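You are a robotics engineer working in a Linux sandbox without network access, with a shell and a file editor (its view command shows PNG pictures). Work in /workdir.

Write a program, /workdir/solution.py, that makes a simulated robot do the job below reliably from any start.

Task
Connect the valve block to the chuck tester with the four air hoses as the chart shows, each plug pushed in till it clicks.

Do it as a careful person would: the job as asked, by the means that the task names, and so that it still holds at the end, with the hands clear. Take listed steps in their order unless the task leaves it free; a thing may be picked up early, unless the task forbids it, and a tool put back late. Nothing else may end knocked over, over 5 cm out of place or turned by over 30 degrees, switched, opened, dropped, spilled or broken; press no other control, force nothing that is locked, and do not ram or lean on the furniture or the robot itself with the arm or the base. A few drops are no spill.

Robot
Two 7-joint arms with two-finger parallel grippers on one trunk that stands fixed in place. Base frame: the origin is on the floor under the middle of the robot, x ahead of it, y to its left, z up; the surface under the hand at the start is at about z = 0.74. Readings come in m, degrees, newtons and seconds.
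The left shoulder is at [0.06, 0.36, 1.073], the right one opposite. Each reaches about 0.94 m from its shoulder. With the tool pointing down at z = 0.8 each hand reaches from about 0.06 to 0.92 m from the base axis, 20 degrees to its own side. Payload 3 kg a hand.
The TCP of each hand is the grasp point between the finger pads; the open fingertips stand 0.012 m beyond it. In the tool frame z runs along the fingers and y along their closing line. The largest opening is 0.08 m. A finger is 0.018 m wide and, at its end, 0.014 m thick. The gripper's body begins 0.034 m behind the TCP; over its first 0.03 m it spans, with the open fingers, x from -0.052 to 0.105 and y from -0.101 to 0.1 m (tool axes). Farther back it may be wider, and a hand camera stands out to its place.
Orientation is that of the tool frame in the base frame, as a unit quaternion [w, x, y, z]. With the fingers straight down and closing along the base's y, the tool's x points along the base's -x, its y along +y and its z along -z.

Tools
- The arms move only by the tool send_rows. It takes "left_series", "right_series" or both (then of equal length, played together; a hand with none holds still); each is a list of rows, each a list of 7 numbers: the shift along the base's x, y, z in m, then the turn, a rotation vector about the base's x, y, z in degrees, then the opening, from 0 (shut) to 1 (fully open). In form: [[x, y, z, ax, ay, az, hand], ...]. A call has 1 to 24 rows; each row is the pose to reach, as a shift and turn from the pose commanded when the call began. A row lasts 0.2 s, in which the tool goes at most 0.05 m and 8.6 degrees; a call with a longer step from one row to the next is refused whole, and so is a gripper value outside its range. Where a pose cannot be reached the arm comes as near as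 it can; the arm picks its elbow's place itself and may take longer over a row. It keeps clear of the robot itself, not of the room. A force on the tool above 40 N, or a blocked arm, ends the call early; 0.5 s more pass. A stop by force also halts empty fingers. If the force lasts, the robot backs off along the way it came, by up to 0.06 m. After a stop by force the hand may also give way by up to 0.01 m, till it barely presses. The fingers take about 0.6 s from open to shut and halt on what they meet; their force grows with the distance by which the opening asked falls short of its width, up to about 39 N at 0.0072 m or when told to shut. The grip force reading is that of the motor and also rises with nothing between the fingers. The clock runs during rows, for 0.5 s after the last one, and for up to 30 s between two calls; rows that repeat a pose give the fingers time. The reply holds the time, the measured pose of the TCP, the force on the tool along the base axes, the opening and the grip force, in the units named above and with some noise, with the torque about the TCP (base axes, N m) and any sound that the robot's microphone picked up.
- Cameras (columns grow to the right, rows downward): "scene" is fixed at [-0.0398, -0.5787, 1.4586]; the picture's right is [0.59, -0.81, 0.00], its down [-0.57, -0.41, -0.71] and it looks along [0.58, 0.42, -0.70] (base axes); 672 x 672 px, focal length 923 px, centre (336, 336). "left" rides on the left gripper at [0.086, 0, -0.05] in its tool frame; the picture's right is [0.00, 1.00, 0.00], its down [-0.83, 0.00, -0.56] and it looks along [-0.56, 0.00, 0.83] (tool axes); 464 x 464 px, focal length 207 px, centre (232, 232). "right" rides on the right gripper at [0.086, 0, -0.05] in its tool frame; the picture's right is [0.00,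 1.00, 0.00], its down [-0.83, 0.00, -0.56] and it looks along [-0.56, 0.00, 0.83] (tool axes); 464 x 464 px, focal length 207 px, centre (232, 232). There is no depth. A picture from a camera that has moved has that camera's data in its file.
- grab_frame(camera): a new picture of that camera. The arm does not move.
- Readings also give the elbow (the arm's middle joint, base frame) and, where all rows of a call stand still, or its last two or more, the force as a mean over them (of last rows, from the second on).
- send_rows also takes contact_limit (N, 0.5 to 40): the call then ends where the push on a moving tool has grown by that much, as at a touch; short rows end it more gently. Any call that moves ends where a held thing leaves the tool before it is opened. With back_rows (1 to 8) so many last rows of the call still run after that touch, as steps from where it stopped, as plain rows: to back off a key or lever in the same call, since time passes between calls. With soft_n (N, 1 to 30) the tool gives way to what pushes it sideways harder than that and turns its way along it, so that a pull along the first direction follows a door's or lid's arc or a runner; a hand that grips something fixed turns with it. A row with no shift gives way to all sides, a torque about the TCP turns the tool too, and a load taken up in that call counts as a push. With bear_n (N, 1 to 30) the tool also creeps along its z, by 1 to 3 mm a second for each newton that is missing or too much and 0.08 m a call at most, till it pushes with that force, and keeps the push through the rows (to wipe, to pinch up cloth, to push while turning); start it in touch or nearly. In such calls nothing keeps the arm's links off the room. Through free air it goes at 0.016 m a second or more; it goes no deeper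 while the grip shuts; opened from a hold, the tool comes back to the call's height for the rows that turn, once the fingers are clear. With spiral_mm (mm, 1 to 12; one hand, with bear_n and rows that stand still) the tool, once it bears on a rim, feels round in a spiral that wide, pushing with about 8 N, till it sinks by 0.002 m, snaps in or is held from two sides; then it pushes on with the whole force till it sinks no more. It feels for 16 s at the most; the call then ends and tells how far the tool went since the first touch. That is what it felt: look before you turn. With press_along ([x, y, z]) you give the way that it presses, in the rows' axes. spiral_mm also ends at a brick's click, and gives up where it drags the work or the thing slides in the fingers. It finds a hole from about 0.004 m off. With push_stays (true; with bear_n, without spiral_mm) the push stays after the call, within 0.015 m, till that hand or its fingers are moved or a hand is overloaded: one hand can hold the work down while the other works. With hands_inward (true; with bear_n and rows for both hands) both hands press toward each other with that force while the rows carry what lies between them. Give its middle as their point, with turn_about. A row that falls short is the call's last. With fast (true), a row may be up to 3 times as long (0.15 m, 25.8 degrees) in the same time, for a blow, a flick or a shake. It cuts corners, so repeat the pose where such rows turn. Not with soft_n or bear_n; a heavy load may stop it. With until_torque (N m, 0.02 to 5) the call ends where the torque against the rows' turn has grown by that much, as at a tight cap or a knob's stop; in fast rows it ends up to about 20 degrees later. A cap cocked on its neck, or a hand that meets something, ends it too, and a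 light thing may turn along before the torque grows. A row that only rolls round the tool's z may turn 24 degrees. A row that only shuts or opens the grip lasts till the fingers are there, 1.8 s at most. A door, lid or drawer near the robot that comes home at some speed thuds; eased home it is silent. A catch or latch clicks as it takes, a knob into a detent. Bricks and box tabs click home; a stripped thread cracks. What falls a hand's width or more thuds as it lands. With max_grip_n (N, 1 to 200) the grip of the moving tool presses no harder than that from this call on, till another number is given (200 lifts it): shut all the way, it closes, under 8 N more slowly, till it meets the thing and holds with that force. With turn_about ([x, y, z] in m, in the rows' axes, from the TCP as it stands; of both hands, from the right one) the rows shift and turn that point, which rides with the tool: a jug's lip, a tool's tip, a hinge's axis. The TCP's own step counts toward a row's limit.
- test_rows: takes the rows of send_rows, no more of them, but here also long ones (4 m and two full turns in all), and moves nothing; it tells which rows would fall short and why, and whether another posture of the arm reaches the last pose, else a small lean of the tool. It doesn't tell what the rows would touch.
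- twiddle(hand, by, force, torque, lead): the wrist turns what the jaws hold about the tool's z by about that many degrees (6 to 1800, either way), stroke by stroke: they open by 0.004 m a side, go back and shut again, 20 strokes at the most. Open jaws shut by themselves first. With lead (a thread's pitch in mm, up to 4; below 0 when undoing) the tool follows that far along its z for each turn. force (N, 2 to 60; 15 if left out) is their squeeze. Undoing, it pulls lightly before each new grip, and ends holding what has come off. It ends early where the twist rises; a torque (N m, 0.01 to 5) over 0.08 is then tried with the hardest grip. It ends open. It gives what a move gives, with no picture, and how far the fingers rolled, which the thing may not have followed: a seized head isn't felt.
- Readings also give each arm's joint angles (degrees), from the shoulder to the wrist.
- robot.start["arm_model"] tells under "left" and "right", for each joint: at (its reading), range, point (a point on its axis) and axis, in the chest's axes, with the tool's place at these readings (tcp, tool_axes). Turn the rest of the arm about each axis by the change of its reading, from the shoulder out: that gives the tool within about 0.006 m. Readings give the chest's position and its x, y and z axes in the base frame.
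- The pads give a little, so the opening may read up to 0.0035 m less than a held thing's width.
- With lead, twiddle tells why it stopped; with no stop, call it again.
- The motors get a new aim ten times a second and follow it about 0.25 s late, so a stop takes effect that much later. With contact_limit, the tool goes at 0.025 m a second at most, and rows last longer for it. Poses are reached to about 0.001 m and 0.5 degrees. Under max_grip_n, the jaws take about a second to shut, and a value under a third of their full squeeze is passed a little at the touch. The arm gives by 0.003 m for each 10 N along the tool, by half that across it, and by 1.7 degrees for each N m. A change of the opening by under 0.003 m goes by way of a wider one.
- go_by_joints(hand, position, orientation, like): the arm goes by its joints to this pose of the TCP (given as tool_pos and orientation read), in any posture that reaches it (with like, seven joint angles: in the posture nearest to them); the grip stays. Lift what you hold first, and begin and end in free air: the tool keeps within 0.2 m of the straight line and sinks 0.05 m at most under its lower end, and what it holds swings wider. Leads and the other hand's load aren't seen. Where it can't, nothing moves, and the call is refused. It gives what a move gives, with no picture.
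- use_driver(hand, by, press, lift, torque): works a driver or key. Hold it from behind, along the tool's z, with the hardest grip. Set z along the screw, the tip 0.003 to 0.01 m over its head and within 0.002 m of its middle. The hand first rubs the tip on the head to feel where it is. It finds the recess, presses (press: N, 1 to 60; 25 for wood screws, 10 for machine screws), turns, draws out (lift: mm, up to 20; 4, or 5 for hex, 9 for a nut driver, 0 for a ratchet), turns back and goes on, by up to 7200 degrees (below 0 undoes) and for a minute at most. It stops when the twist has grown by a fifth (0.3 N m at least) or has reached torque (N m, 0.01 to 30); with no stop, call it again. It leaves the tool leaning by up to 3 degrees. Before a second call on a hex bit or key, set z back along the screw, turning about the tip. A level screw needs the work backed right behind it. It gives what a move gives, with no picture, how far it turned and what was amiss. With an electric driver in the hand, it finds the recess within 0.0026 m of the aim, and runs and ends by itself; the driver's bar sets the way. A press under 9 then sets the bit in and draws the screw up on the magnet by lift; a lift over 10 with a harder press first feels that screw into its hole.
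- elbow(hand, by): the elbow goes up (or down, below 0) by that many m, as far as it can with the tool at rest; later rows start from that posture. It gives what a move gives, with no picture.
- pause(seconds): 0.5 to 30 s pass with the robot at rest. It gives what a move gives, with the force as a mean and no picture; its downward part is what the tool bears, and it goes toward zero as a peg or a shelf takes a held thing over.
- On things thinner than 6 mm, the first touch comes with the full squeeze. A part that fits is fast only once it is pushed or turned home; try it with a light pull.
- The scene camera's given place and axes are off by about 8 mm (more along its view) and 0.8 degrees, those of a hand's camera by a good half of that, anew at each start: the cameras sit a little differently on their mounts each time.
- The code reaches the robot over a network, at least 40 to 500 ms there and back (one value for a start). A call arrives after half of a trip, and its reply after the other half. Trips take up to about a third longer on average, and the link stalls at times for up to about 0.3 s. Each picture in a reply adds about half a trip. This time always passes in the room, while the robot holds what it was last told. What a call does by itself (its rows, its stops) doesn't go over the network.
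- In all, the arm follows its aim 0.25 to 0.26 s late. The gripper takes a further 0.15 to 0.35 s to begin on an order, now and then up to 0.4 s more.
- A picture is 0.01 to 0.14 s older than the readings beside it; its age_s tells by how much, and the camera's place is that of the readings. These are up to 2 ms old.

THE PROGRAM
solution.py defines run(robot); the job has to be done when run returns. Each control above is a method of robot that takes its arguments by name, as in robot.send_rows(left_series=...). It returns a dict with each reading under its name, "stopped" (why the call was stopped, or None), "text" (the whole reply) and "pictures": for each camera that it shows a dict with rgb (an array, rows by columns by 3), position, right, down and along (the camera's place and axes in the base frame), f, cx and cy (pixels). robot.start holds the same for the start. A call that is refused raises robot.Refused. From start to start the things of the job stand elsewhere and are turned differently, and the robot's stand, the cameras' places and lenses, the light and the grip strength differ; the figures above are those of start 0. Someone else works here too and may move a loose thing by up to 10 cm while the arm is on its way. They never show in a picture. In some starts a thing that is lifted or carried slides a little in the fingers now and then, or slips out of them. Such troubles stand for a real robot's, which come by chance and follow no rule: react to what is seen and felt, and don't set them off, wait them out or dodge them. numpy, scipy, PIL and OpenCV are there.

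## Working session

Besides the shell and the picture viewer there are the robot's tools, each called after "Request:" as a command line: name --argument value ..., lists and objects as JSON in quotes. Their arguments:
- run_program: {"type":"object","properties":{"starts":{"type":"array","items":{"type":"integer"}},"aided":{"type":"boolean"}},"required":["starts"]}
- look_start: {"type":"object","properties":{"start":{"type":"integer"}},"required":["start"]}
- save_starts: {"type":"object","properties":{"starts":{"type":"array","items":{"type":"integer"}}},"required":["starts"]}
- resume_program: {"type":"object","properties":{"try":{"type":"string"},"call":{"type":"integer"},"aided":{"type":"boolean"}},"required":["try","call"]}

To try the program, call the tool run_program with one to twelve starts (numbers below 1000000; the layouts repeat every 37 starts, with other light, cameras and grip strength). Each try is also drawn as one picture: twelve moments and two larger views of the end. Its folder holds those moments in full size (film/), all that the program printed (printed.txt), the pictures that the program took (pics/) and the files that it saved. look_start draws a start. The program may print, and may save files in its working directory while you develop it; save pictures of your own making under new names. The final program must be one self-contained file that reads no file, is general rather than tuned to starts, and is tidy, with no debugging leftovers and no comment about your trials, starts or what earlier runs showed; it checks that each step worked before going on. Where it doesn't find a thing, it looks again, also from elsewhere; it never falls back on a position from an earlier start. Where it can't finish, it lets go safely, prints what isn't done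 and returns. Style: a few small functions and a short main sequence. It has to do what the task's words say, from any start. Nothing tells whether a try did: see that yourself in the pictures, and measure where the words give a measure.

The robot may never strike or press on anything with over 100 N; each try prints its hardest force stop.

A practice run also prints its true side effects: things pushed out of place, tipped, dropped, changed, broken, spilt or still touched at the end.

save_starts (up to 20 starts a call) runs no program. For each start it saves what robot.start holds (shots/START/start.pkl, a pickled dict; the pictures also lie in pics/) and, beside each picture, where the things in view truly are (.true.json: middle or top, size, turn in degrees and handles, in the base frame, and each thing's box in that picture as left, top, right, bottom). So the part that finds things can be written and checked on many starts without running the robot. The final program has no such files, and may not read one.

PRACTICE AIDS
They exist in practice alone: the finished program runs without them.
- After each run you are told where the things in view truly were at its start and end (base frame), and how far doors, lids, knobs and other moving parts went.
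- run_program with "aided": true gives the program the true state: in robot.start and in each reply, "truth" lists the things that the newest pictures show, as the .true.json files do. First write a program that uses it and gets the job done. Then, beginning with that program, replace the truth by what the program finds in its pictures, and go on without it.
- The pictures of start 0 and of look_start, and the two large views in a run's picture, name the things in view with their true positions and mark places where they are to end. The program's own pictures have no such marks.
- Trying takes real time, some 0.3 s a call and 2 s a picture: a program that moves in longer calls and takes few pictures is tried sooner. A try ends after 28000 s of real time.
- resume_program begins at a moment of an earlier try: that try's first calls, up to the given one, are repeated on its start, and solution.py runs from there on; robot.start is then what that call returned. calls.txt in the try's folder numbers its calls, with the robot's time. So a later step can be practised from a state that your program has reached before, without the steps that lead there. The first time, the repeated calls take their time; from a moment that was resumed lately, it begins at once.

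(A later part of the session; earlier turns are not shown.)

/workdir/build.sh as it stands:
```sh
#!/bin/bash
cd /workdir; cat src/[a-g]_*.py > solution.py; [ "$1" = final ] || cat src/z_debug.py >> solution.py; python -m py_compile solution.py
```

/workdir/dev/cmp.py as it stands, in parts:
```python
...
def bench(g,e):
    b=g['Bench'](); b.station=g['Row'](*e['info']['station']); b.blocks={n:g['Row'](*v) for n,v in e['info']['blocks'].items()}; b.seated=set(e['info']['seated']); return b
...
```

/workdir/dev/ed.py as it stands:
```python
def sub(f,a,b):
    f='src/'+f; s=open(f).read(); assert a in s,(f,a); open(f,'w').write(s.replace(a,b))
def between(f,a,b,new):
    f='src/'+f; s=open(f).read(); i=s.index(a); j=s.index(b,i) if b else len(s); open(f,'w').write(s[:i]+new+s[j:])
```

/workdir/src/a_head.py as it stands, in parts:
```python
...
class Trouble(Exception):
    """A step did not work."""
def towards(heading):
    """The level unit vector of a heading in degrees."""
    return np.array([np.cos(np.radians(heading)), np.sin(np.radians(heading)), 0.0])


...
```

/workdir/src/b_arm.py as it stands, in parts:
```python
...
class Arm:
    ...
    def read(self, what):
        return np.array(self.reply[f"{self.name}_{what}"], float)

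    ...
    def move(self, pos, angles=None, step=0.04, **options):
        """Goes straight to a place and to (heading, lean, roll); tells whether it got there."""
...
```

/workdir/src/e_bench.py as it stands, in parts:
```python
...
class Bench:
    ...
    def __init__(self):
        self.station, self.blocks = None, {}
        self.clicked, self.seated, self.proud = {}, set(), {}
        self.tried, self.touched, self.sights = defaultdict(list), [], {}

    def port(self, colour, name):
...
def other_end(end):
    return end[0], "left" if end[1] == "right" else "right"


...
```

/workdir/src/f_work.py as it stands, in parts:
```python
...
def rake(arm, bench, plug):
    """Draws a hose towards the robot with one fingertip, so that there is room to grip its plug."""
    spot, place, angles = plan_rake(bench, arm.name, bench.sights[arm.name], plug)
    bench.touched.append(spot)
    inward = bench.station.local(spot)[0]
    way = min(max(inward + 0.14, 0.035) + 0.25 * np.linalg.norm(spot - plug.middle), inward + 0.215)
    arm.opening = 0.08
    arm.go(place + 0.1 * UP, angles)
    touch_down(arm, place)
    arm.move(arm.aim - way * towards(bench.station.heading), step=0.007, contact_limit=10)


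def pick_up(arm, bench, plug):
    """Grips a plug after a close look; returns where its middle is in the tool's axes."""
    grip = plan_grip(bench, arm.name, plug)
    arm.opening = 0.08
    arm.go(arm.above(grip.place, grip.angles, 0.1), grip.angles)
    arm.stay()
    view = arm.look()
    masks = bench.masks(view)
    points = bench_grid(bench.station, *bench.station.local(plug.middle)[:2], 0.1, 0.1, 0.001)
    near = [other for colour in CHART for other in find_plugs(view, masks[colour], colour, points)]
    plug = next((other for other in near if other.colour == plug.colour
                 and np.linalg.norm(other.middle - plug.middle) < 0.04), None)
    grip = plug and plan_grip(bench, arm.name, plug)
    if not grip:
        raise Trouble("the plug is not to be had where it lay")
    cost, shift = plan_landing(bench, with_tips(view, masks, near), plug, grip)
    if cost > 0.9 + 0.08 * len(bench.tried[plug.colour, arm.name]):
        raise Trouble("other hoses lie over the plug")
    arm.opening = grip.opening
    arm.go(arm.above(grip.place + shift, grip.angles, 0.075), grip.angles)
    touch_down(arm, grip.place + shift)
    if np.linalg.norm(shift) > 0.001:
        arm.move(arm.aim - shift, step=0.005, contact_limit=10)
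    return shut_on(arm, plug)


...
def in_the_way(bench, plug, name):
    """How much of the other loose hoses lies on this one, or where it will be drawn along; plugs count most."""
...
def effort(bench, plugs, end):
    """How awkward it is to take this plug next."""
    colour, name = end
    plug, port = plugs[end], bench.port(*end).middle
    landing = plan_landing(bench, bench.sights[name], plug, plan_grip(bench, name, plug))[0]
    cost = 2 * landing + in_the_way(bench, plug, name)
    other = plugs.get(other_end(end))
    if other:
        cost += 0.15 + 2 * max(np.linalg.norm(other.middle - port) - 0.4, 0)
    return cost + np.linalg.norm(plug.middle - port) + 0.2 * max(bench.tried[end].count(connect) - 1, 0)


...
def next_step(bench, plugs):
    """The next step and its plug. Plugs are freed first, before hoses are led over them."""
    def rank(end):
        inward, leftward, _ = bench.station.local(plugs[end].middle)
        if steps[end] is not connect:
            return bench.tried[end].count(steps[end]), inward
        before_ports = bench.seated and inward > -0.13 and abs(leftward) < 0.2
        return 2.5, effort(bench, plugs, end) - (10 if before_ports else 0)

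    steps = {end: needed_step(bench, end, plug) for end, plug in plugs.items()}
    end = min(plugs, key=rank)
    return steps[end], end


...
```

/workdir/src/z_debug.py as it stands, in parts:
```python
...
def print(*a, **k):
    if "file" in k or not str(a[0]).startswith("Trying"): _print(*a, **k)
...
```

```bash
cd /workdir && python - <<'EOF'
exec(open('dev/ed.py').read())
sub('f_work.py','''    arm.move(arm.aim - way * towards(bench.station.heading), step=0.007, contact_limit=10)
''','''    arm.move(arm.aim - way * towards(bench.station.heading), step=0.007, contact_limit=10)
    if arm.read("wrist_force") @ towards(bench.station.heading) > 3.5:
        arm.move(arm.aim + 0.04 * towards(bench.station.heading), step=0.005, contact_limit=10)
''')
sub('f_work.py','''        raise Trouble("other hoses lie over the plug")
''','''        bench.crowded[plug.colour, arm.name] = len(bench.seated)
        raise Trouble("other hoses lie too close to the plug")
''')
sub('f_work.py','''    cost = 2 * landing + in_the_way(bench, plug, name)
''','''    cost = 2 * max(landing, bench.crowded.get(end) == len(bench.seated)) + in_the_way(bench, plug, name)
''')
sub('e_bench.py','''        self.tried, self.touched, self.sights = defaultdict(list), [], {}
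''','''        self.tried, self.touched, self.crowded, self.sights = defaultdict(list), [], {}, {}
''')
sub('f_work.py','''    """The next step and its plug. Plugs are freed first, before hoses are led over them."""
''','''    """The next step and its plug. A hemmed-in plug is freed before other hoses are led over it."""
''')
sub('f_work.py','''        before_ports = bench.seated''','''        if bench.seated and steps.get(other_end(end)) in (rake, draw_out) and not bench.tried[end].count(connect):
            return -1, inward
        before_ports = bench.seated''')
EOF
sed -n '/^def next_step/,/^def plug_all/p' src/f_work.py; grep -h -A25 "^rake @" runs/032_*/log.txt runs/02[46]_*/log.txt | grep "contact_limit: 10\|contact_limit': 10" | grep -o "F\[[-0-9.]*" | sed 's/F\[//' | sort -n | tr '\n' ' '
```

```text
def next_step(bench, plugs):
    """The next step and its plug. A hemmed-in plug is freed before other hoses are led over it."""
    def rank(end):
        inward, leftward, _ = bench.station.local(plugs[end].middle)
        if steps[end] is not connect:
            return bench.tried[end].count(steps[end]), inward
        if bench.seated and steps.get(other_end(end)) in (rake, draw_out) and not bench.tried[end].count(connect):
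            return -1, inward
        before_ports = bench.seated and inward > -0.13 and abs(leftward) < 0.2
        return 2.5, effort(bench, plugs, end) - (10 if before_ports else 0)

    steps = {end: needed_step(bench, end, plug) for end, plug in plugs.items()}
    end = min(plugs, key=rank)
    return steps[end], end


def plug_all(arms, bench):
-1.2 -1.0 -0.9 -0.9 -0.9 -0.9 -0.7 -0.7 -0.7 -0.6 -0.5 -0.5 -0.5 -0.5 -0.5 -0.5 -0.4 -0.3 -0.2 -0.2 -0.2 -0.2 -0.1 -0.1 -0.1 0.0 0.0 0.1 0.1 0.1 0.1 0.1 0.1 0.1 0.2 0.2 0.2 0.2 0.2 0.2 0.2 0.3 0.3 0.3 0.3 0.3 0.3 0.4 0.4 0.4 0.4 0.4 0.4 0.4 0.4 0.4 0.4 0.4 0.4 0.4 0.4 0.4 0.5 0.5 0.5 0.5 0.5 0.5 0.6 0.6 0.6 0.6 0.6 0.6 0.6 0.7 0.7 0.7 0.8 0.8 0.8 0.8 0.8 0.8 0.8 0.8 0.8 0.8 0.9 0.9 0.9 0.9 0.9 1.0 1.0 1.0 1.1 1.1 1.1 1.2 1.2 1.2 1.2 1.2 1.3 1.6 1.6 1.7 1.9 2.2 2.6 3.3 5.5 5.9 
```

```bash
cd /workdir && ./build.sh && cat > dev/ok.py <<'EOF'
print("see run_program output")
EOF
rm dev/ok.py; ls runs/032_start200 | head
```

```text
calls.txt
film
film.png
log.pkl
log.txt
pics
printed.txt
solution.py
```

Request:
run_program --starts '[233,201,204,207,210,213,216,219,222,225,228,231]'

```text
start 233: the program ran to its end; ended at 555 s after 272 calls; force stops 0; side effects: none; picture: runs/033_start233/film.png
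truly, at the start (base frame, m): red air hose middle [0.462, -0.077, 0.746]; red hose plug middle [0.397, 0.15, 0.749], turned -57.0 degrees; red hose plug middle [0.457, -0.319, 0.748], turned -121.0 degrees; blue air hose middle [0.306, 0.057, 0.744]; blue hose plug middle [0.332, 0.301, 0.748], turned -173.0 degrees; blue hose plug middle [0.281, -0.187, 0.748], turned -176.0 degrees; yellow air hose middle [0.495, 0.086, 0.746]; yellow hose plug middle [0.506, 0.33, 0.748], turned -20.0 degrees; yellow hose plug middle [0.533, -0.15, 0.749], turned -69.0 degrees; green air hose middle [0.454, 0.016, 0.744]; green hose plug middle [0.485, 0.259, 0.748], turned 169.0 degrees; green hose plug middle [0.409, -0.226, 0.748], turned 167.0 degrees; hose chart middle [0.773, 0.026, 0.873], turned -99.0 degrees
truly, at the end (base frame, m): red air hose middle [0.455, 0.054, 0.769]; red hose plug middle [0.56, 0.21, 0.785], turned -90.0 degrees; red hose plug middle [0.56, -0.09, 0.785], turned -131.0 degrees; blue air hose middle [0.453, 0.018, 0.774]; blue hose plug middle [0.56, 0.17, 0.785], turned -176.0 degrees; blue hose plug middle [0.56, -0.13, 0.785], turned -20.0 degrees; yellow air hose middle [0.435, 0.063, 0.766]; yellow hose plug middle [0.56, 0.13, 0.785], turned -90.0 degrees; yellow hose plug middle [0.56, -0.01, 0.785], turned -90.0 degrees; green air hose middle [0.434, 0.018, 0.766]; green hose plug middle [0.56, 0.09, 0.785], turned -83.0 degrees; green hose plug middle [0.56, -0.05, 0.785], turned 126.0 degrees; brass height sleeve middle [0.49, -0.46, 0.794], turned -90.0 degrees; round anvil middle [0.37, -0.46, 0.757], turned -90.0 degrees; anvil holder middle [0.37, -0.46, 0.747], turned -90.0 degrees; hose chart middle [0.773, 0.026, 0.873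], turned -99.0 degrees
All eight plugs have clicked in and are seen home.
~gL J ~yR J rR yR yL gR J gL J rL-35 (22:16,0) (30:0,1) (30:0,2) !push_in@197 rL bL bR

start 201: the program ran to its end; ended at 499 s after 245 calls; force stops 0; side effects: none; picture: runs/033_start201/film.png
truly, at the start (base frame, m): red air hose middle [0.46, 0.008, 0.745]; red hose plug middle [0.42, 0.25, 0.748], turned -170.0 degrees; red hose plug middle [0.501, -0.235, 0.749], turned -82.0 degrees; blue air hose middle [0.32, -0.097, 0.744]; blue hose plug middle [0.355, -0.34, 0.748], turned -179.0 degrees; yellow air hose middle [0.503, -0.117, 0.744]; yellow hose plug middle [0.538, 0.125, 0.748], turned 170.0 degrees; yellow hose plug middle [0.508, -0.36, 0.748], turned -177.0 degrees; green air hose middle [0.35, -0.107, 0.745]; green hose plug middle [0.392, 0.134, 0.748], turned 177.0 degrees; green hose plug middle [0.291, -0.345, 0.748], turned -44.0 degrees; hose chart middle [0.788, -0.179, 0.873], turned -101.0 degrees; brass height sleeve middle [0.49, -0.56, 0.794], turned -90.0 degrees
truly, at the end (base frame, m): red air hose middle [0.455, -0.041, 0.767]; red hose plug middle [0.56, 0.11, 0.785], turned -72.0 degrees; red hose plug middle [0.56, -0.19, 0.785], turned -96.0 degrees; blue air hose middle [0.453, -0.082, 0.77]; blue hose plug middle [0.56, 0.07, 0.785], turned -92.0 degrees; blue hose plug middle [0.56, -0.23, 0.785], turned -101.0 degrees; yellow air hose middle [0.435, -0.045, 0.762]; yellow hose plug middle [0.56, 0.03, 0.785], turned -83.0 degrees; yellow hose plug middle [0.56, -0.11, 0.785], turned -101.0 degrees; green air hose middle [0.433, -0.083, 0.77]; green hose plug middle [0.56, -0.01, 0.785], turned 55.0 degrees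; green hose plug middle [0.56, -0.15, 0.785], turned 47.0 degrees; brass height sleeve middle [0.49, -0.56, 0.794], turned -90.0 degrees; round anvil middle [0.37, -0.56, 0.757], turned -90.0 degrees; anvil holder middle [0.37, -0.56, 0.747], turned -90.0 degrees; hose chart middle [0.788, -0.179, 0.873], turned -101.0 degrees
All eight plugs have clicked in and are seen home.
~rR J ~yL J yR+35 yL rL J rR J gL bL bR J gR

start 204: the program ran to its end; ended at 674 s after 308 calls; force stops 0; side effects: none; picture: runs/033_start204/film.png
truly, at the start (base frame, m): red air hose middle [0.544, -0.155, 0.746]; red hose plug middle [0.485, 0.082, 0.748], turned 173.0 degrees; red hose plug middle [0.556, -0.398, 0.748], turned 154.0 degrees; blue air hose middle [0.374, -0.073, 0.745]; blue hose plug middle [0.441, 0.164, 0.748], turned 44.0 degrees; blue hose plug middle [0.301, -0.307, 0.748], turned 144.0 degrees; yellow air hose middle [0.527, -0.169, 0.744]; yellow hose plug middle [0.56, 0.071, 0.748], turned 178.0 degrees; yellow hose plug middle [0.476, -0.408, 0.748], turned 166.0 degrees; green air hose middle [0.368, -0.159, 0.744]; green hose plug middle [0.377, 0.086, 0.748], turned -166.0 degrees; green hose plug middle [0.353, -0.404, 0.748], turned -168.0 degrees; brass height sleeve middle [0.49, -0.61, 0.794], turned -90.0 degrees; round anvil middle [0.37, -0.61, 0.757], turned -90.0 degrees
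truly, at the end (base frame, m): red air hose middle [0.454, -0.094, 0.766]; red hose plug middle [0.56, 0.06, 0.785], turned -88.0 degrees; red hose plug middle [0.56, -0.24, 0.785], turned -112.0 degrees; blue air hose middle [0.453, -0.132, 0.771]; blue hose plug middle [0.56, 0.02, 0.785], turned 98.0 degrees; blue hose plug middle [0.56, -0.28, 0.785], turned 130.0 degrees; yellow air hose middle [0.435, -0.096, 0.762]; yellow hose plug middle [0.56, -0.02, 0.785], turned 84.0 degrees; yellow hose plug middle [0.56, -0.16, 0.785], turned 91.0 degrees; green air hose middle [0.435, -0.138, 0.766]; green hose plug middle [0.56, -0.06, 0.785], turned 123.0 degrees; green hose plug middle [0.56, -0.2, 0.785], turned 91.0 degrees; brass height sleeve middle [0.49, -0.61, 0.794], turned -90.0 degrees; round anvil middle [0.37, -0.61, 0.757], turned -90.0 degrees; anvil holder middle [0.37, -0.61, 0.747], turned -90.0 degrees; hose chart middle [0.794, -0.23, 0.873], turned -93.0 degrees
All eight plugs have clicked in and are seen home.
~rL ~yL J ~rR ~yL J ~rR yL+45 rR+30 J yR J gR J bR bL+35 (22:29,-0) (30:0,0) !push_in@231 bL rL J gL

start 207: the program ran to its end; ended at 520 s after 260 calls; force stops 0; side effects: none; picture: runs/033_start207/film.png
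truly, at the start (base frame, m): red air hose middle [0.447, -0.233, 0.744]; red hose plug middle [0.448, 0.012, 0.748], turned -167.0 degrees; red hose plug middle [0.445, -0.479, 0.748], turned -164.0 degrees; blue air hose middle [0.314, -0.201, 0.744]; blue hose plug middle [0.326, 0.044, 0.748], turned -170.0 degrees; blue hose plug middle [0.302, -0.446, 0.748], turned -173.0 degrees; yellow air hose middle [0.554, -0.193, 0.744]; yellow hose plug middle [0.524, 0.051, 0.748], turned -154.0 degrees; yellow hose plug middle [0.583, -0.437, 0.748], turned -155.0 degrees; green air hose middle [0.39, -0.237, 0.744]; green hose plug middle [0.39, 0.008, 0.748], turned -168.0 degrees; green hose plug middle [0.39, -0.483, 0.748], turned -167.0 degrees; brass height sleeve middle [0.49, -0.66, 0.794], turned -90.0 degrees; hose chart middle [0.769, -0.234, 0.873], turned -88.0 degrees; round anvil middle [0.37, -0.66, 0.757], turned -90.0 degrees
truly, at the end (base frame, m): red air hose middle [0.455, -0.144, 0.767]; red hose plug middle [0.56, 0.01, 0.785], turned -63.0 degrees; red hose plug middle [0.56, -0.29, 0.785], turned 91.0 degrees; blue air hose middle [0.453, -0.182, 0.774]; blue hose plug middle [0.56, -0.03, 0.785], turned 120.0 degrees; blue hose plug middle [0.56, -0.33, 0.785], turned 102.0 degrees; yellow air hose middle [0.435, -0.141, 0.762]; yellow hose plug middle [0.56, -0.07, 0.785], turned -88.0 degrees; yellow hose plug middle [0.56, -0.21, 0.785], turned 5.0 degrees; green air hose middle [0.434, -0.184, 0.766]; green hose plug middle [0.56, -0.11, 0.785], turned 178.0 degrees; green hose plug middle [0.56, -0.25, 0.785], turned -115.0 degrees; brass height sleeve middle [0.49, -0.66, 0.794], turned -90.0 degrees; round anvil middle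 [0.37, -0.66, 0.757], turned -90.0 degrees; anvil holder middle [0.37, -0.66, 0.747], turned -90.0 degrees; hose chart middle [0.769, -0.234, 0.873], turned -88.0 degrees
All eight plugs have clicked in and are seen home.
J ~rL J ~yL J ~yR J rR J yR J gR J yL rL-25 bR gL bL

start 210: the program ran to its end; ended at 514 s after 246 calls; force stops 0; side effects: none; picture: runs/033_start210/film.png
truly, at the start (base frame, m): red air hose middle [0.496, -0.187, 0.746]; red hose plug middle [0.542, 0.054, 0.748], turned 151.0 degrees; red hose plug middle [0.458, -0.429, 0.748], turned 146.0 degrees; blue air hose middle [0.309, -0.097, 0.744]; blue hose plug middle [0.297, 0.148, 0.748], turned -164.0 degrees; blue hose plug middle [0.319, -0.342, 0.748], turned -168.0 degrees; yellow air hose middle [0.498, -0.117, 0.744]; yellow hose plug middle [0.494, 0.129, 0.748], turned -178.0 degrees; yellow hose plug middle [0.516, -0.361, 0.748], turned -163.0 degrees; green air hose middle [0.425, -0.043, 0.744]; green hose plug middle [0.46, 0.2, 0.748], turned -176.0 degrees; green hose plug middle [0.389, -0.286, 0.748], turned -176.0 degrees; brass height sleeve middle [0.49, -0.56, 0.794], turned -90.0 degrees; hose chart middle [0.769, -0.093, 0.873], turned -86.0 degrees
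truly, at the end (base frame, m): red air hose middle [0.455, -0.043, 0.763]; red hose plug middle [0.56, 0.11, 0.785], turned -89.0 degrees; red hose plug middle [0.56, -0.19, 0.785], turned -107.0 degrees; blue air hose middle [0.453, -0.083, 0.77]; blue hose plug middle [0.56, 0.07, 0.785], turned -90.0 degrees; blue hose plug middle [0.56, -0.23, 0.785], turned -93.0 degrees; yellow air hose middle [0.435, -0.047, 0.762]; yellow hose plug middle [0.56, 0.03, 0.785], turned -89.0 degrees; yellow hose plug middle [0.56, -0.11, 0.785], turned -111.0 degrees; green air hose middle [0.434, -0.085, 0.769]; green hose plug middle [0.56, -0.01, 0.785], turned 87.0 degrees; green hose plug middle [0.56, -0.15, 0.785], turned -57.0 degrees; brass height sleeve middle [0.49, -0.56, 0.794], turned -90.0 degrees; round anvil middle [0.37, -0.56, 0.757], turned -90.0 degrees; anvil holder middle [0.37, -0.56, 0.747], turned -90.0 degrees; hose chart middle [0.769, -0.093, 0.873], turned -86.0 degrees
All eight plugs have clicked in and are seen home.
~yL J ~rL J rR rL yR J yL gR gL J bR J bL

start 213: the program ran to its end; ended at 584 s after 277 calls; force stops 0; side effects: none; picture: runs/033_start213/film.png
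truly, at the start (base frame, m): red air hose middle [0.426, -0.238, 0.746]; red hose plug middle [0.453, 0.005, 0.748], turned 57.0 degrees; red hose plug middle [0.393, -0.481, 0.748], turned 158.0 degrees; blue air hose middle [0.301, -0.206, 0.744]; blue hose plug middle [0.281, 0.039, 0.748], turned -162.0 degrees; blue hose plug middle [0.321, -0.451, 0.748], turned -166.0 degrees; yellow air hose middle [0.497, -0.135, 0.744]; yellow hose plug middle [0.44, 0.104, 0.748], turned -166.0 degrees; yellow hose plug middle [0.553, -0.374, 0.748], turned -165.0 degrees; green air hose middle [0.441, -0.283, 0.744]; green hose plug middle [0.388, -0.044, 0.748], turned -163.0 degrees; green hose plug middle [0.49, -0.524, 0.748], turned -137.0 degrees; brass height sleeve middle [0.49, -0.66, 0.794], turned -90.0 degrees; hose chart middle [0.747, -0.26, 0.873], turned -91.0 degrees; round anvil middle [0.37, -0.66, 0.757], turned -90.0 degrees; anvil holder middle [0.37, -0.66, 0.747], turned -90.0 degrees
truly, at the end (base frame, m): red air hose middle [0.454, -0.141, 0.766]; red hose plug middle [0.56, 0.01, 0.785], turned -89.0 degrees; red hose plug middle [0.56, -0.29, 0.785], turned 177.0 degrees; blue air hose middle [0.454, -0.181, 0.77]; blue hose plug middle [0.56, -0.03, 0.785], turned 87.0 degrees; blue hose plug middle [0.561, -0.33, 0.785], turned 92.0 degrees; yellow air hose middle [0.434, -0.142, 0.763]; yellow hose plug middle [0.56, -0.07, 0.785], turned 87.0 degrees; yellow hose plug middle [0.561, -0.21, 0.785], turned -54.0 degrees; green air hose middle [0.435, -0.185, 0.764]; green hose plug middle [0.561, -0.11, 0.785], turned 81.0 degrees; green hose plug middle [0.561, -0.25, 0.785], turned 90.0 degrees; brass height sleeve middle [0.49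, -0.66, 0.794], turned -90.0 degrees; round anvil middle [0.37, -0.66, 0.757], turned -90.0 degrees; anvil holder middle [0.37, -0.66, 0.747], turned -90.0 degrees; hose chart middle [0.747, -0.26, 0.873], turned -91.0 degrees
All eight plugs have clicked in and are seen home.
J ~rL ~yR yL rR J rL bR J gL bL !carry@187 bL gR+5 J yR !carry@248 yR J

start 216: the program ran to its end; ended at 498 s after 254 calls; force stops 0; side effects: none; picture: runs/033_start216/film.png
truly, at the start (base frame, m): red air hose middle [0.525, 0.018, 0.744]; red hose plug middle [0.529, 0.263, 0.748], turned -168.0 degrees; red hose plug middle [0.52, -0.228, 0.748], turned -165.0 degrees; blue air hose middle [0.307, 0.035, 0.744]; blue hose plug middle [0.279, 0.279, 0.748], turned -161.0 degrees; blue hose plug middle [0.334, -0.209, 0.748], turned -164.0 degrees; yellow air hose middle [0.488, 0.092, 0.744]; yellow hose plug middle [0.501, 0.337, 0.748], turned -164.0 degrees; yellow hose plug middle [0.474, -0.153, 0.748], turned -165.0 degrees; green air hose middle [0.401, -0.025, 0.744]; green hose plug middle [0.372, 0.219, 0.748], turned -161.0 degrees; green hose plug middle [0.429, -0.269, 0.748], turned -160.0 degrees; hose chart middle [0.801, -0.044, 0.873], turned -86.0 degrees
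truly, at the end (base frame, m): red air hose middle [0.455, 0.058, 0.763]; red hose plug middle [0.56, 0.21, 0.785], turned -97.0 degrees; red hose plug middle [0.561, -0.09, 0.785], turned -123.0 degrees; blue air hose middle [0.454, 0.018, 0.768]; blue hose plug middle [0.56, 0.17, 0.785], turned 84.0 degrees; blue hose plug middle [0.561, -0.13, 0.785], turned -111.0 degrees; yellow air hose middle [0.434, 0.055, 0.764]; yellow hose plug middle [0.56, 0.13, 0.785], turned -38.0 degrees; yellow hose plug middle [0.56, -0.01, 0.785], turned 54.0 degrees; green air hose middle [0.435, 0.015, 0.763]; green hose plug middle [0.56, 0.09, 0.785], turned -67.0 degrees; green hose plug middle [0.561, -0.05, 0.785], turned 31.0 degrees; brass height sleeve middle [0.49, -0.46, 0.794], turned -90.0 degrees; round anvil middle [0.37, -0.46, 0.757], turned -90.0 degrees; anvil holder middle [0.37, -0.46, 0.747], turned -90.0 degrees; hose chart middle [0.801, -0.044, 0.873], turned -86.0 degrees
All eight plugs have clicked in and are seen home.
~yR J ~rL ~rR J yL rR+25 rL J gL bL bR J gR+15 yR

start 219: the program ran to its end; ended at 672 s after 303 calls; force stops 0; side effects: none; picture: runs/033_start219/film.png
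truly, at the start (base frame, m): red air hose middle [0.481, -0.16, 0.744]; red hose plug middle [0.495, 0.085, 0.748], turned -170.0 degrees; red hose plug middle [0.466, -0.405, 0.748], turned 155.0 degrees; blue air hose middle [0.297, -0.071, 0.744]; blue hose plug middle [0.279, 0.174, 0.748], turned -163.0 degrees; blue hose plug middle [0.315, -0.315, 0.748], turned -166.0 degrees; yellow air hose middle [0.548, -0.109, 0.744]; yellow hose plug middle [0.561, 0.136, 0.748], turned -171.0 degrees; yellow hose plug middle [0.511, -0.352, 0.748], turned 159.0 degrees; green air hose middle [0.432, -0.001, 0.744]; green hose plug middle [0.47, 0.242, 0.748], turned -177.0 degrees; green hose plug middle [0.395, -0.243, 0.748], turned -176.0 degrees; brass height sleeve middle [0.49, -0.56, 0.794], turned -90.0 degrees; round anvil middle [0.37, -0.56, 0.757], turned -90.0 degrees; hose chart middle [0.754, -0.073, 0.873], turned -97.0 degrees; anvil holder middle [0.37, -0.56, 0.747], turned -90.0 degrees
truly, at the end (base frame, m): red air hose middle [0.456, -0.045, 0.774]; red hose plug middle [0.56, 0.11, 0.785], turned 133.0 degrees; red hose plug middle [0.56, -0.19, 0.785], turned -165.0 degrees; blue air hose middle [0.452, -0.079, 0.773]; blue hose plug middle [0.56, 0.07, 0.785], turned 171.0 degrees; blue hose plug middle [0.56, -0.23, 0.785], turned 108.0 degrees; yellow air hose middle [0.436, -0.043, 0.762]; yellow hose plug middle [0.56, 0.03, 0.785], turned -78.0 degrees; yellow hose plug middle [0.56, -0.11, 0.785], turned 102.0 degrees; green air hose middle [0.435, -0.076, 0.765]; green hose plug middle [0.56, -0.01, 0.785], turned -89.0 degrees; green hose plug middle [0.56, -0.15, 0.785], turned -92.0 degrees; brass height sleeve middle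 [0.49, -0.56, 0.794], turned -90.0 degrees; round anvil middle [0.37, -0.56, 0.757], turned -90.0 degrees; anvil holder middle [0.37, -0.56, 0.747], turned -90.0 degrees; hose chart middle [0.754, -0.073, 0.873], turned -97.0 degrees
All eight plugs have clicked in and are seen home.
~rL ~yL J ~yL J ~yL J ^yL !draw_out@95 yR rR J gR bR yL gL rL !check_hold@237 rL J bL !carry@276 bL

start 222: the program ran to its end; ended at 526 s after 247 calls; force stops 0; side effects: none; picture: runs/033_start222/film.png
truly, at the start (base frame, m): red air hose middle [0.536, -0.126, 0.744]; red hose plug middle [0.54, 0.12, 0.748], turned -168.0 degrees; red hose plug middle [0.532, -0.371, 0.748], turned -164.0 degrees; blue air hose middle [0.313, -0.094, 0.744]; blue hose plug middle [0.298, 0.151, 0.748], turned -164.0 degrees; blue hose plug middle [0.327, -0.339, 0.748], turned -167.0 degrees; yellow air hose middle [0.478, -0.021, 0.744]; yellow hose plug middle [0.508, 0.222, 0.748], turned -168.0 degrees; yellow hose plug middle [0.448, -0.265, 0.748], turned -169.0 degrees; green air hose middle [0.421, -0.14, 0.744]; green hose plug middle [0.401, 0.105, 0.748], turned -163.0 degrees; green hose plug middle [0.441, -0.384, 0.748], turned -162.0 degrees; hose chart middle [0.792, -0.141, 0.873], turned -96.0 degrees; brass height sleeve middle [0.49, -0.56, 0.794], turned -90.0 degrees
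truly, at the end (base frame, m): red air hose middle [0.455, -0.042, 0.763]; red hose plug middle [0.56, 0.11, 0.785], turned 29.0 degrees; red hose plug middle [0.56, -0.19, 0.785], turned -96.0 degrees; blue air hose middle [0.453, -0.081, 0.774]; blue hose plug middle [0.56, 0.07, 0.785], turned -93.0 degrees; blue hose plug middle [0.561, -0.23, 0.785], turned -76.0 degrees; yellow air hose middle [0.434, -0.045, 0.763]; yellow hose plug middle [0.56, 0.03, 0.785], turned 77.0 degrees; yellow hose plug middle [0.56, -0.11, 0.785], turned -92.0 degrees; green air hose middle [0.434, -0.084, 0.766]; green hose plug middle [0.56, -0.01, 0.785], turned 93.0 degrees; green hose plug middle [0.561, -0.15, 0.785], turned 6.0 degrees; brass height sleeve middle [0.49, -0.56, 0.794], turned -90.0 degrees; round anvil middle [0.37, -0.56, 0.757], turned -90.0 degrees; anvil holder middle [0.37, -0.56, 0.747], turned -90.0 degrees; hose chart middle [0.792, -0.141, 0.873], turned -96.0 degrees
All eight plugs have clicked in and are seen home.
~rR J ~rL J yL rR+5 rL J yR+35 (22:25,0) J gL bL gR bR J

start 225: the program ran to its end; ended at 562 s after 272 calls; force stops 0; side effects: none; picture: runs/033_start225/film.png
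truly, at the start (base frame, m): red air hose middle [0.426, -0.009, 0.744]; red hose plug middle [0.415, 0.236, 0.748], turned -167.0 degrees; red hose plug middle [0.436, -0.255, 0.748], turned -168.0 degrees; blue air hose middle [0.352, -0.136, 0.744]; blue hose plug middle [0.336, 0.109, 0.748], turned 170.0 degrees; blue hose plug middle [0.372, -0.381, 0.748], turned 176.0 degrees; yellow air hose middle [0.553, -0.12, 0.744]; yellow hose plug middle [0.52, 0.123, 0.748], turned -153.0 degrees; yellow hose plug middle [0.586, -0.363, 0.748], turned -154.0 degrees; green air hose middle [0.382, -0.049, 0.744]; green hose plug middle [0.372, 0.196, 0.748], turned -173.0 degrees; green hose plug middle [0.426, -0.287, 0.748], turned -162.0 degrees; hose chart middle [0.803, -0.06, 0.873], turned -91.0 degrees; brass height sleeve middle [0.49, -0.56, 0.794], turned -90.0 degrees
truly, at the end (base frame, m): red air hose middle [0.455, -0.042, 0.766]; red hose plug middle [0.56, 0.11, 0.785], turned 73.0 degrees; red hose plug middle [0.561, -0.19, 0.785], turned -95.0 degrees; blue air hose middle [0.453, -0.08, 0.771]; blue hose plug middle [0.56, 0.07, 0.785], turned -86.0 degrees; blue hose plug middle [0.56, -0.23, 0.785], turned 86.0 degrees; yellow air hose middle [0.435, -0.045, 0.761]; yellow hose plug middle [0.56, 0.03, 0.785], turned -85.0 degrees; yellow hose plug middle [0.56, -0.11, 0.785], turned 99.0 degrees; green air hose middle [0.434, -0.087, 0.77]; green hose plug middle [0.56, -0.01, 0.785], turned -54.0 degrees; green hose plug middle [0.561, -0.15, 0.785], turned -82.0 degrees; brass height sleeve middle [0.49, -0.56, 0.794], turned -90.0 degrees; round anvil middle [0.37, -0.56, 0.757], turned -90.0 degrees; anvil holder middle [0.37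, -0.56, 0.747], turned -90.0 degrees
All eight plugs have clicked in and are seen home.
~rR ~yL J ~yR J rL yR yL rR+60 !pick_up@154 rR+50 J gL J bL gR bR J

start 228: the program ran to its end; ended at 594 s after 270 calls; force stops 0; side effects: none; picture: runs/033_start228/film.png
truly, at the start (base frame, m): red air hose middle [0.542, -0.059, 0.744]; red hose plug middle [0.595, 0.18, 0.748], turned 159.0 degrees; red hose plug middle [0.526, -0.303, 0.748], turned 174.0 degrees; blue air hose middle [0.325, -0.195, 0.744]; blue hose plug middle [0.276, 0.046, 0.748], turned -167.0 degrees; blue hose plug middle [0.373, -0.436, 0.748], turned -180.0 degrees; yellow air hose middle [0.499, -0.179, 0.744]; yellow hose plug middle [0.517, 0.066, 0.748], turned -165.0 degrees; yellow hose plug middle [0.481, -0.424, 0.748], turned -165.0 degrees; green air hose middle [0.335, -0.085, 0.744]; green hose plug middle [0.308, 0.159, 0.748], turned -174.0 degrees; green hose plug middle [0.377, -0.326, 0.748], turned -161.0 degrees; hose chart middle [0.806, -0.125, 0.873], turned -89.0 degrees
truly, at the end (base frame, m): red air hose middle [0.455, -0.092, 0.762]; red hose plug middle [0.56, 0.06, 0.785], turned -89.0 degrees; red hose plug middle [0.56, -0.24, 0.785], turned -92.0 degrees; blue air hose middle [0.453, -0.131, 0.773]; blue hose plug middle [0.56, 0.02, 0.785], turned -80.0 degrees; blue hose plug middle [0.56, -0.28, 0.785], turned 76.0 degrees; yellow air hose middle [0.434, -0.095, 0.763]; yellow hose plug middle [0.56, -0.02, 0.785], turned -52.0 degrees; yellow hose plug middle [0.56, -0.16, 0.785], turned -99.0 degrees; green air hose middle [0.434, -0.136, 0.765]; green hose plug middle [0.56, -0.06, 0.785], turned -83.0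 degrees; green hose plug middle [0.56, -0.2, 0.785], turned -96.0 degrees; brass height sleeve middle [0.49, -0.61, 0.794], turned -90.0 degrees; round anvil middle [0.37, -0.61, 0.757], turned -90.0 degrees; anvil holder middle [0.37, -0.61, 0.747], turned -90.0 degrees
All eight plugs have clicked in and are seen home.
~yL ~rR ~rL J rL rR J yL gL !carry@154 J gL yR+15 J bL gR bR

start 231: the program ran to its end; ended at 581 s after 261 calls; force stops 0; side effects: none; picture: runs/033_start231/film.png
truly, at the start (base frame, m): red air hose middle [0.471, -0.074, 0.744]; red hose plug middle [0.416, 0.165, 0.748], turned -166.0 degrees; red hose plug middle [0.524, -0.314, 0.748], turned -174.0 degrees; blue air hose middle [0.3, 0.052, 0.744]; blue hose plug middle [0.286, 0.297, 0.748], turned -164.0 degrees; blue hose plug middle [0.314, -0.193, 0.748], turned -167.0 degrees; yellow air hose middle [0.477, 0.008, 0.744]; yellow hose plug middle [0.435, 0.25, 0.748], turned -165.0 degrees; yellow hose plug middle [0.525, -0.232, 0.748], turned -167.0 degrees; green air hose middle [0.373, 0.044, 0.744]; green hose plug middle [0.37, 0.29, 0.748], turned -167.0 degrees; green hose plug middle [0.376, -0.201, 0.748], turned -166.0 degrees; hose chart middle [0.802, -0.075, 0.873], turned -96.0 degrees; brass height sleeve middle [0.49, -0.51, 0.794], turned -90.0 degrees; round anvil middle [0.37, -0.51, 0.757], turned -90.0 degrees; anvil holder middle [0.37, -0.51, 0.747], turned -90.0 degrees
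truly, at the end (base frame, m): red air hose middle [0.455, 0.009, 0.762]; red hose plug middle [0.56, 0.16, 0.785], turned -72.0 degrees; red hose plug middle [0.56, -0.14, 0.785], turned -92.0 degrees; blue air hose middle [0.452, -0.03, 0.774]; blue hose plug middle [0.56, 0.12, 0.785], turned -178.0 degrees; blue hose plug middle [0.56, -0.18, 0.785], turned -92.0 degrees; yellow air hose middle [0.435, 0.004, 0.762]; yellow hose plug middle [0.56, 0.08, 0.785], turned 89.0 degrees; yellow hose plug middle [0.56, -0.06, 0.785], turned 91.0 degrees; green air hose middle [0.435, -0.037, 0.765]; green hose plug middle [0.56, 0.04, 0.785], turned 65.0 degrees; green hose plug middle [0.56, -0.1, 0.785], turned -5.0 degrees; brass height sleeve middle [0.49, -0.51, 0.794], turned -90.0 degrees; round anvil middle [0.37, -0.51, 0.757], turned -90.0 degrees; anvil holder middle [0.37, -0.51, 0.747], turned -90.0 degrees; hose chart middle [0.802, -0.075, 0.873], turned -96.0 degrees
All eight plugs have clicked in and are seen home.
~yR J yL yR+40 (22:27,-1) (30:0,-0) !push_in@95 yR rL J gL rR J gR bL bR J
```

```bash
cd /workdir && f(){ awk -v a=$2 -v b=$3 '{ if (match($0,/^ +#[0-9]+/)) n=substr($1,2)+0; if (n>=a && n<=b) print }' runs/$1/log.txt | sed "s/ M\[[^]]*\]//; s/ send//; s/'//g; s/, /,/g" | grep -v "effort" | cut -c1-210; echo; }; f 033_start213 183 189; f 033_start213 245 250; f 033_start219 273 278; f 033_start228 151 156; f 033_start204 218 232; f 033_start231 82 96
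```

```text
   #183 t383.1 l n1 pos[275.3,4.9,782.7] e[0.3,1.3,0.5] F[-0.6,0.2,-0.2] w0.0235 j[24,26,33,137,-28,44,8]   
   #184 t385.6 l n9 pos[276.1,3.4,755.6] e[1.2,0.5,-0.3] F[-1.0,0.8,0.3] w0.0235 j[27,30,30,136,-31,42,10] {contact_limit: 5}  
   #185 t387.2 l n3 pos[276.1,3.1,754.8] e[1.2,0.2,-1.1] F[-0.2,-0.5,-0.3] w0.0173 j[27,30,30,136,-31,42,10]   
   held [4.1,-0.0,8.7]
   #186 t388.7 l n4 pos[277.3,3.4,799.7] e[2.4,0.5,-1.2] F[-0.2,0.0,-0.4] w0.0173 j[24,23,34,138,-25,46,6]   
carry @186 left 
   #187 t391.0 l n16 pos[342.6,-7.9,799.5] e[-116.3,21.9,0.3] F[0.0,-1.2,-0.6] w0.0 j[23,26,32,133,-44,46,-21]   stopped in row 8 (left hand): the held thing left the tool; the comman
!! carry: the left hand did not reach [ 0.459 -0.03   0.799]
!! connect: the left hand did not reach [ 0.459 -0.03   0.799]
   #188 t392.8 l n3 pos[342.3,-8.1,799.6] e[-0.3,-0.2,0.1] F[0.2,-0.5,0.4] w0.0239 j[23,26,32,133,-44,46,-21]   
   #189 t396.1 l n13 pos[334.8,-28.8,860.0] e[0.2,-0.7,0.0] F[0.8,0.4,-0.1] w0.0239 j[22,18,37,132,-35,52,-27] {contact_limit: 5}  

   #245 t517.1 r n9 pos[446.1,-443.0,756.8] e[-0.3,0.7,0.9] F[-0.5,0.4,-0.2] w0.024 j[-12,22,-3,147,-80,18,-35] {contact_limit: 5}  
   #246 t518.8 r n3 pos[446.2,-443.0,756.7] e[-0.2,0.7,0.8] F[1.4,-0.1,0.1] w0.017 j[-12,22,-2,147,-80,18,-35]   
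   held [3.3,0.0,10.5]
   #247 t520.4 r n4 pos[446.0,-443.7,800.9] e[-0.4,-0.0,-0.0] F[0.0,-0.7,0.5] w0.0184 j[-14,12,0,152,-68,20,-47]   
carry @247 right 
   #248 t521.5 r n12 pos[446.9,-432.2,802.4] e[-12.6,-222.0,1.6] F[-0.1,1.7,0.3] w0.0 j[-13,12,0,152,-70,19,-48]   stopped in row 2 (right hand): the held thing left the tool; the comma
!! carry: the right hand did not reach [ 0.46  -0.21   0.801]
!! connect: the right hand did not reach [ 0.46  -0.21   0.801]
   #249 t523.3 r n3 pos[447.5,-433.2,802.1] e[0.6,-1.0,-0.3] F[-0.8,-0.2,0.0] w0.024 j[-13,12,0,152,-70,20,-48]   
   #250 t526.6 r n13 pos[442.9,-411.9,859.6] e[0.5,-0.4,-0.4] F[-0.5,-0.4,0.5] w0.024 j[-12,-1,4,158,-51,25,-62] {contact_limit: 5}  

   #273 t605.7 l n9 pos[276.7,87.3,756.6] e[-0.4,-0.2,0.3] F[-0.4,-0.2,-0.5] w0.0235 j[18,23,31,148,-41,36,4] {contact_limit: 5}  
   #274 t607.5 l n3 pos[276.7,87.4,756.6] e[-0.4,-0.1,0.3] F[-0.1,0.6,-0.3] w0.017 j[18,23,31,148,-41,36,4]   
   held [2.6,0.0,10.2]
   #275 t609.0 l n4 pos[276.6,86.7,801.2] e[-0.5,-0.8,-0.1] F[-1.5,0.3,-1.3] w0.017 j[14,14,37,151,-30,40,-4]   
carry @275 left 
   #276 t611.9 l n15 pos[387.5,77.8,800.4] e[-72.9,6.9,1.1] F[-0.3,0.5,-0.1] w0.0 j[10,19,31,144,-66,33,-41]   stopped in row 11 (left hand): the held thing left the tool; the comma
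!! carry: the left hand did not reach [0.46  0.071 0.799]
!! connect: the left hand did not reach [0.46  0.071 0.799]
   #277 t613.4 l n3 pos[387.4,77.6,800.4] e[-0.1,-0.2,0.0] F[-0.6,0.1,0.0] w0.0239 j[9,19,31,144,-66,33,-41]   
   #278 t616.7 l n13 pos[370.7,63.6,861.0] e[0.3,-0.1,1.0] F[0.3,0.0,-0.7] w0.0239 j[8,7,39,148,-48,34,-54] {contact_limit: 5}  

   #151 t324.4 l n9 pos[310.8,147.1,756.0] e[0.9,-0.4,-0.5] F[0.0,0.1,-0.2] w0.0243 j[-7,26,43,151,-58,39,5] {contact_limit: 5}  
   #152 t326.2 l n3 pos[310.8,147.2,755.9] e[0.9,-0.3,-0.6] F[-0.2,0.5,-0.7] w0.0173 j[-7,26,43,151,-58,39,5]   
   held [3.4,-0.0,9.7]
   #153 t327.8 l n4 pos[310.4,147.3,802.0] e[0.5,-0.2,0.5] F[0.2,0.5,0.1] w0.0173 j[-14,15,54,155,-43,39,-6]   
carry @153 left 
   #154 t330.5 l n14 pos[397.8,27.2,800.8] e[-62.6,87.1,1.2] F[-1.0,-0.2,-0.2] w0.0 j[-2,31,48,135,-70,46,-38]   stopped in row 10 (left hand): the held thing left the tool; the comma
!! carry: the left hand did not reach [ 0.46 -0.06  0.8 ]
!! connect: the left hand did not reach [ 0.46 -0.06  0.8 ]
   #155 t332.7 l n3 pos[397.5,27.4,800.9] e[-0.3,0.2,0.1] F[0.2,-0.2,-0.2] w0.0239 j[-2,31,48,135,-70,46,-38]   
   #156 t336.1 l n13 pos[381.3,13.3,859.7] e[-0.4,0.2,-0.3] F[-1.4,-0.2,-0.3] w0.0239 j[-7,21,58,138,-57,47,-45] {contact_limit: 5}  

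   #219 t478.9 l n2 pos[383.7,141.4,830.1] e[0.5,-1.1,-1.1] F[-0.1,0.5,-0.3] w0.0243 j[-2,11,39,148,-38,41,-24]   
   #220 t480.2 l n2 pos[383.9,141.7,781.6] e[0.7,-0.8,-0.6] F[0.1,-0.3,0.1] w0.0243 j[-1,22,35,145,-51,40,-14]   
   #221 t481.1 l n1 pos[384.0,142.1,781.4] e[0.8,-0.4,-0.8] F[-0.7,0.7,-0.3] w0.0243 j[-1,22,35,145,-51,40,-14]   
   #222 t483.6 l n9 pos[383.7,142.6,755.2] e[0.9,-0.1,-1.3] F[-0.6,-0.7,-0.7] w0.0243 j[2,27,31,143,-56,38,-10] {contact_limit: 5}  
   #223 t485.8 l n7 pos[380.8,107.8,756.3] e[0.4,0.0,-0.2] F[0.3,1.6,0.5] w0.0243 j[5,29,33,140,-54,41,-9] {contact_limit: 10}  
   #224 t487.7 l n3 pos[380.7,107.8,756.3] e[0.3,0.0,-0.2] F[0.3,0.3,-0.6] w0.0177 j[5,29,33,140,-54,41,-9]   
   held [2.6,0.0,9.8]
   #225 t489.3 l n4 pos[380.4,107.7,800.7] e[0.0,-0.1,-0.8] F[0.0,0.0,0.6] w0.0177 j[1,21,38,142,-45,43,-16]   
carry @225 left 
   #226 t492.7 l n13 pos[459.6,19.1,799.4] e[0.7,-0.8,-0.4] F[1.7,-0.5,0.3] w0.0175 j[1,31,36,131,-83,28,-72]   
   #227 t494.2 l n4 pos[519.2,20.0,796.2] e[1.1,-0.1,-0.9] F[-0.4,-0.3,-0.7] w0.0174 j[0,36,34,123,-80,29,-81]   
   #228 t495.2 l n1 pos[519.0,19.9,796.4] e[0.9,-0.2,-0.7] F[0.7,0.0,-0.9] w0.0174 j[0,36,34,124,-80,29,-81]   
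push_in @228 left 
   #229 t496.1 l n1 pos[528.9,19.5,792.4] e[0.2,-0.6,-1.1] F[0.4,1.1,-0.8] w0.0174 j[0,37,34,122,-80,29,-82]   
   #230 t500.4 l n1 pos[557.6,20.4,793.1] e[28.9,0.3,-0.4] F[-1.7,2.1,0.5] w0.017 j[-1,40,34,118,-75,30,-89] {bear_n: 22,spiral_mm: 6,press_along: [0.9999962507085167,0.002738351494854832,0.0]}  stopped in row 
   #231 t507.7 l n1 pos[558.0,20.8,793.5] e[0.4,0.4,0.4] F[-2.4,0.4,-0.3] w0.0174 j[-2,40,35,117,-72,30,-93] {bear_n: 30,spiral_mm: 6,press_along: [0.9999962507085167,0.002738351494854832,0.0]}  stopped in row 
!! push_in: the plug did not click in
!! connect: the plug did not click in
lay_aside @231 left 
   #232 t510.2 l n9 pos[518.5,19.9,793.5] e[0.5,-0.8,0.0] F[0.7,0.0,-0.5] w0.0171 j[-1,37,35,123,-74,29,-87]   

   #83 t169.8 r n2 pos[430.0,-336.7,831.5] e[-0.7,-0.4,0.3] F[0.4,0.0,0.1] w0.0241 j[-4,4,8,157,-52,26,-48]   
   #84 t171.0 r n2 pos[429.9,-335.2,782.5] e[-0.8,1.1,0.3] F[-0.7,0.4,1.0] w0.0241 j[-2,14,5,153,-67,23,-34]   
   #85 t172.0 r n1 pos[429.8,-335.5,782.6] e[-0.9,0.8,0.4] F[0.7,0.1,-0.3] w0.0241 j[-2,14,5,153,-67,23,-35]   
   #86 t174.6 r n9 pos[430.6,-336.1,756.9] e[-0.6,0.6,1.0] F[0.0,0.0,0.6] w0.0241 j[-1,20,3,150,-74,22,-28] {contact_limit: 5}  
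   #87 t177.1 r n9 pos[421.9,-297.4,757.1] e[-1.0,0.2,1.2] F[-0.4,0.9,0.4] w0.0241 j[2,20,7,151,-70,24,-26] {contact_limit: 10}  
   #88 t178.9 r n3 pos[422.0,-297.6,757.1] e[-0.9,0.0,1.2] F[0.4,1.4,0.7] w0.0166 j[2,20,7,151,-70,24,-26]   
   held [2.3,-0.0,10.5]
   #89 t180.5 r n4 pos[422.6,-298.2,801.2] e[-0.3,-0.6,0.3] F[0.4,-0.3,-1.1] w0.0166 j[0,10,10,155,-58,26,-37]   
carry @89 right 
   #90 t184.0 r n13 pos[458.5,-58.7,800.9] e[-1.3,1.1,0.7] F[-0.2,-0.3,-0.3] w0.015 j[12,24,20,136,-81,18,-73]   
   #91 t185.6 r n4 pos[517.7,-60.2,799.2] e[-1.4,-0.5,0.9] F[0.4,0.2,0.1] w0.0149 j[9,29,20,129,-75,19,-84]   
   #92 t186.6 r n1 pos[517.7,-60.2,799.1] e[-1.4,-0.5,0.8] F[0.6,-0.4,-0.6] w0.0149 j[9,29,20,129,-75,19,-84]   
push_in @92 right 
   #93 t187.7 r n1 pos[530.1,-59.5,795.5] e[-0.7,-0.0,1.6] F[-0.2,-0.5,0.7] w0.0149 j[7,31,21,127,-75,20,-85]   
   #94 t197.2 r n1 pos[557.9,-60.0,792.8] e[27.1,-0.5,-1.1] F[-2.2,-0.4,0.9] w0.0149 j[4,34,24,122,-67,21,-95] {bear_n: 22,spiral_mm: 6,press_along: [0.9999996532627348,0.0008327511093597695,0.0]}  stopped in r
   #95 t204.3 r n1 pos[558.1,-59.7,792.7] e[0.2,0.3,-0.1] F[-0.7,-1.0,0.0] w0.0149 j[4,35,24,122,-65,22,-97] {bear_n: 30,spiral_mm: 6,press_along: [0.9999996532627348,0.0008327511093597695,0.0]}  stopped in row
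!! push_in: the plug did not click in
!! connect: the plug did not click in
lay_aside @95 right 
   #96 t206.7 r n8 pos[518.4,-59.6,791.8] e[0.3,0.1,-0.9] F[0.5,-0.2,-0.7] w0.0149 j[6,31,24,128,-69,20,-91]   
```

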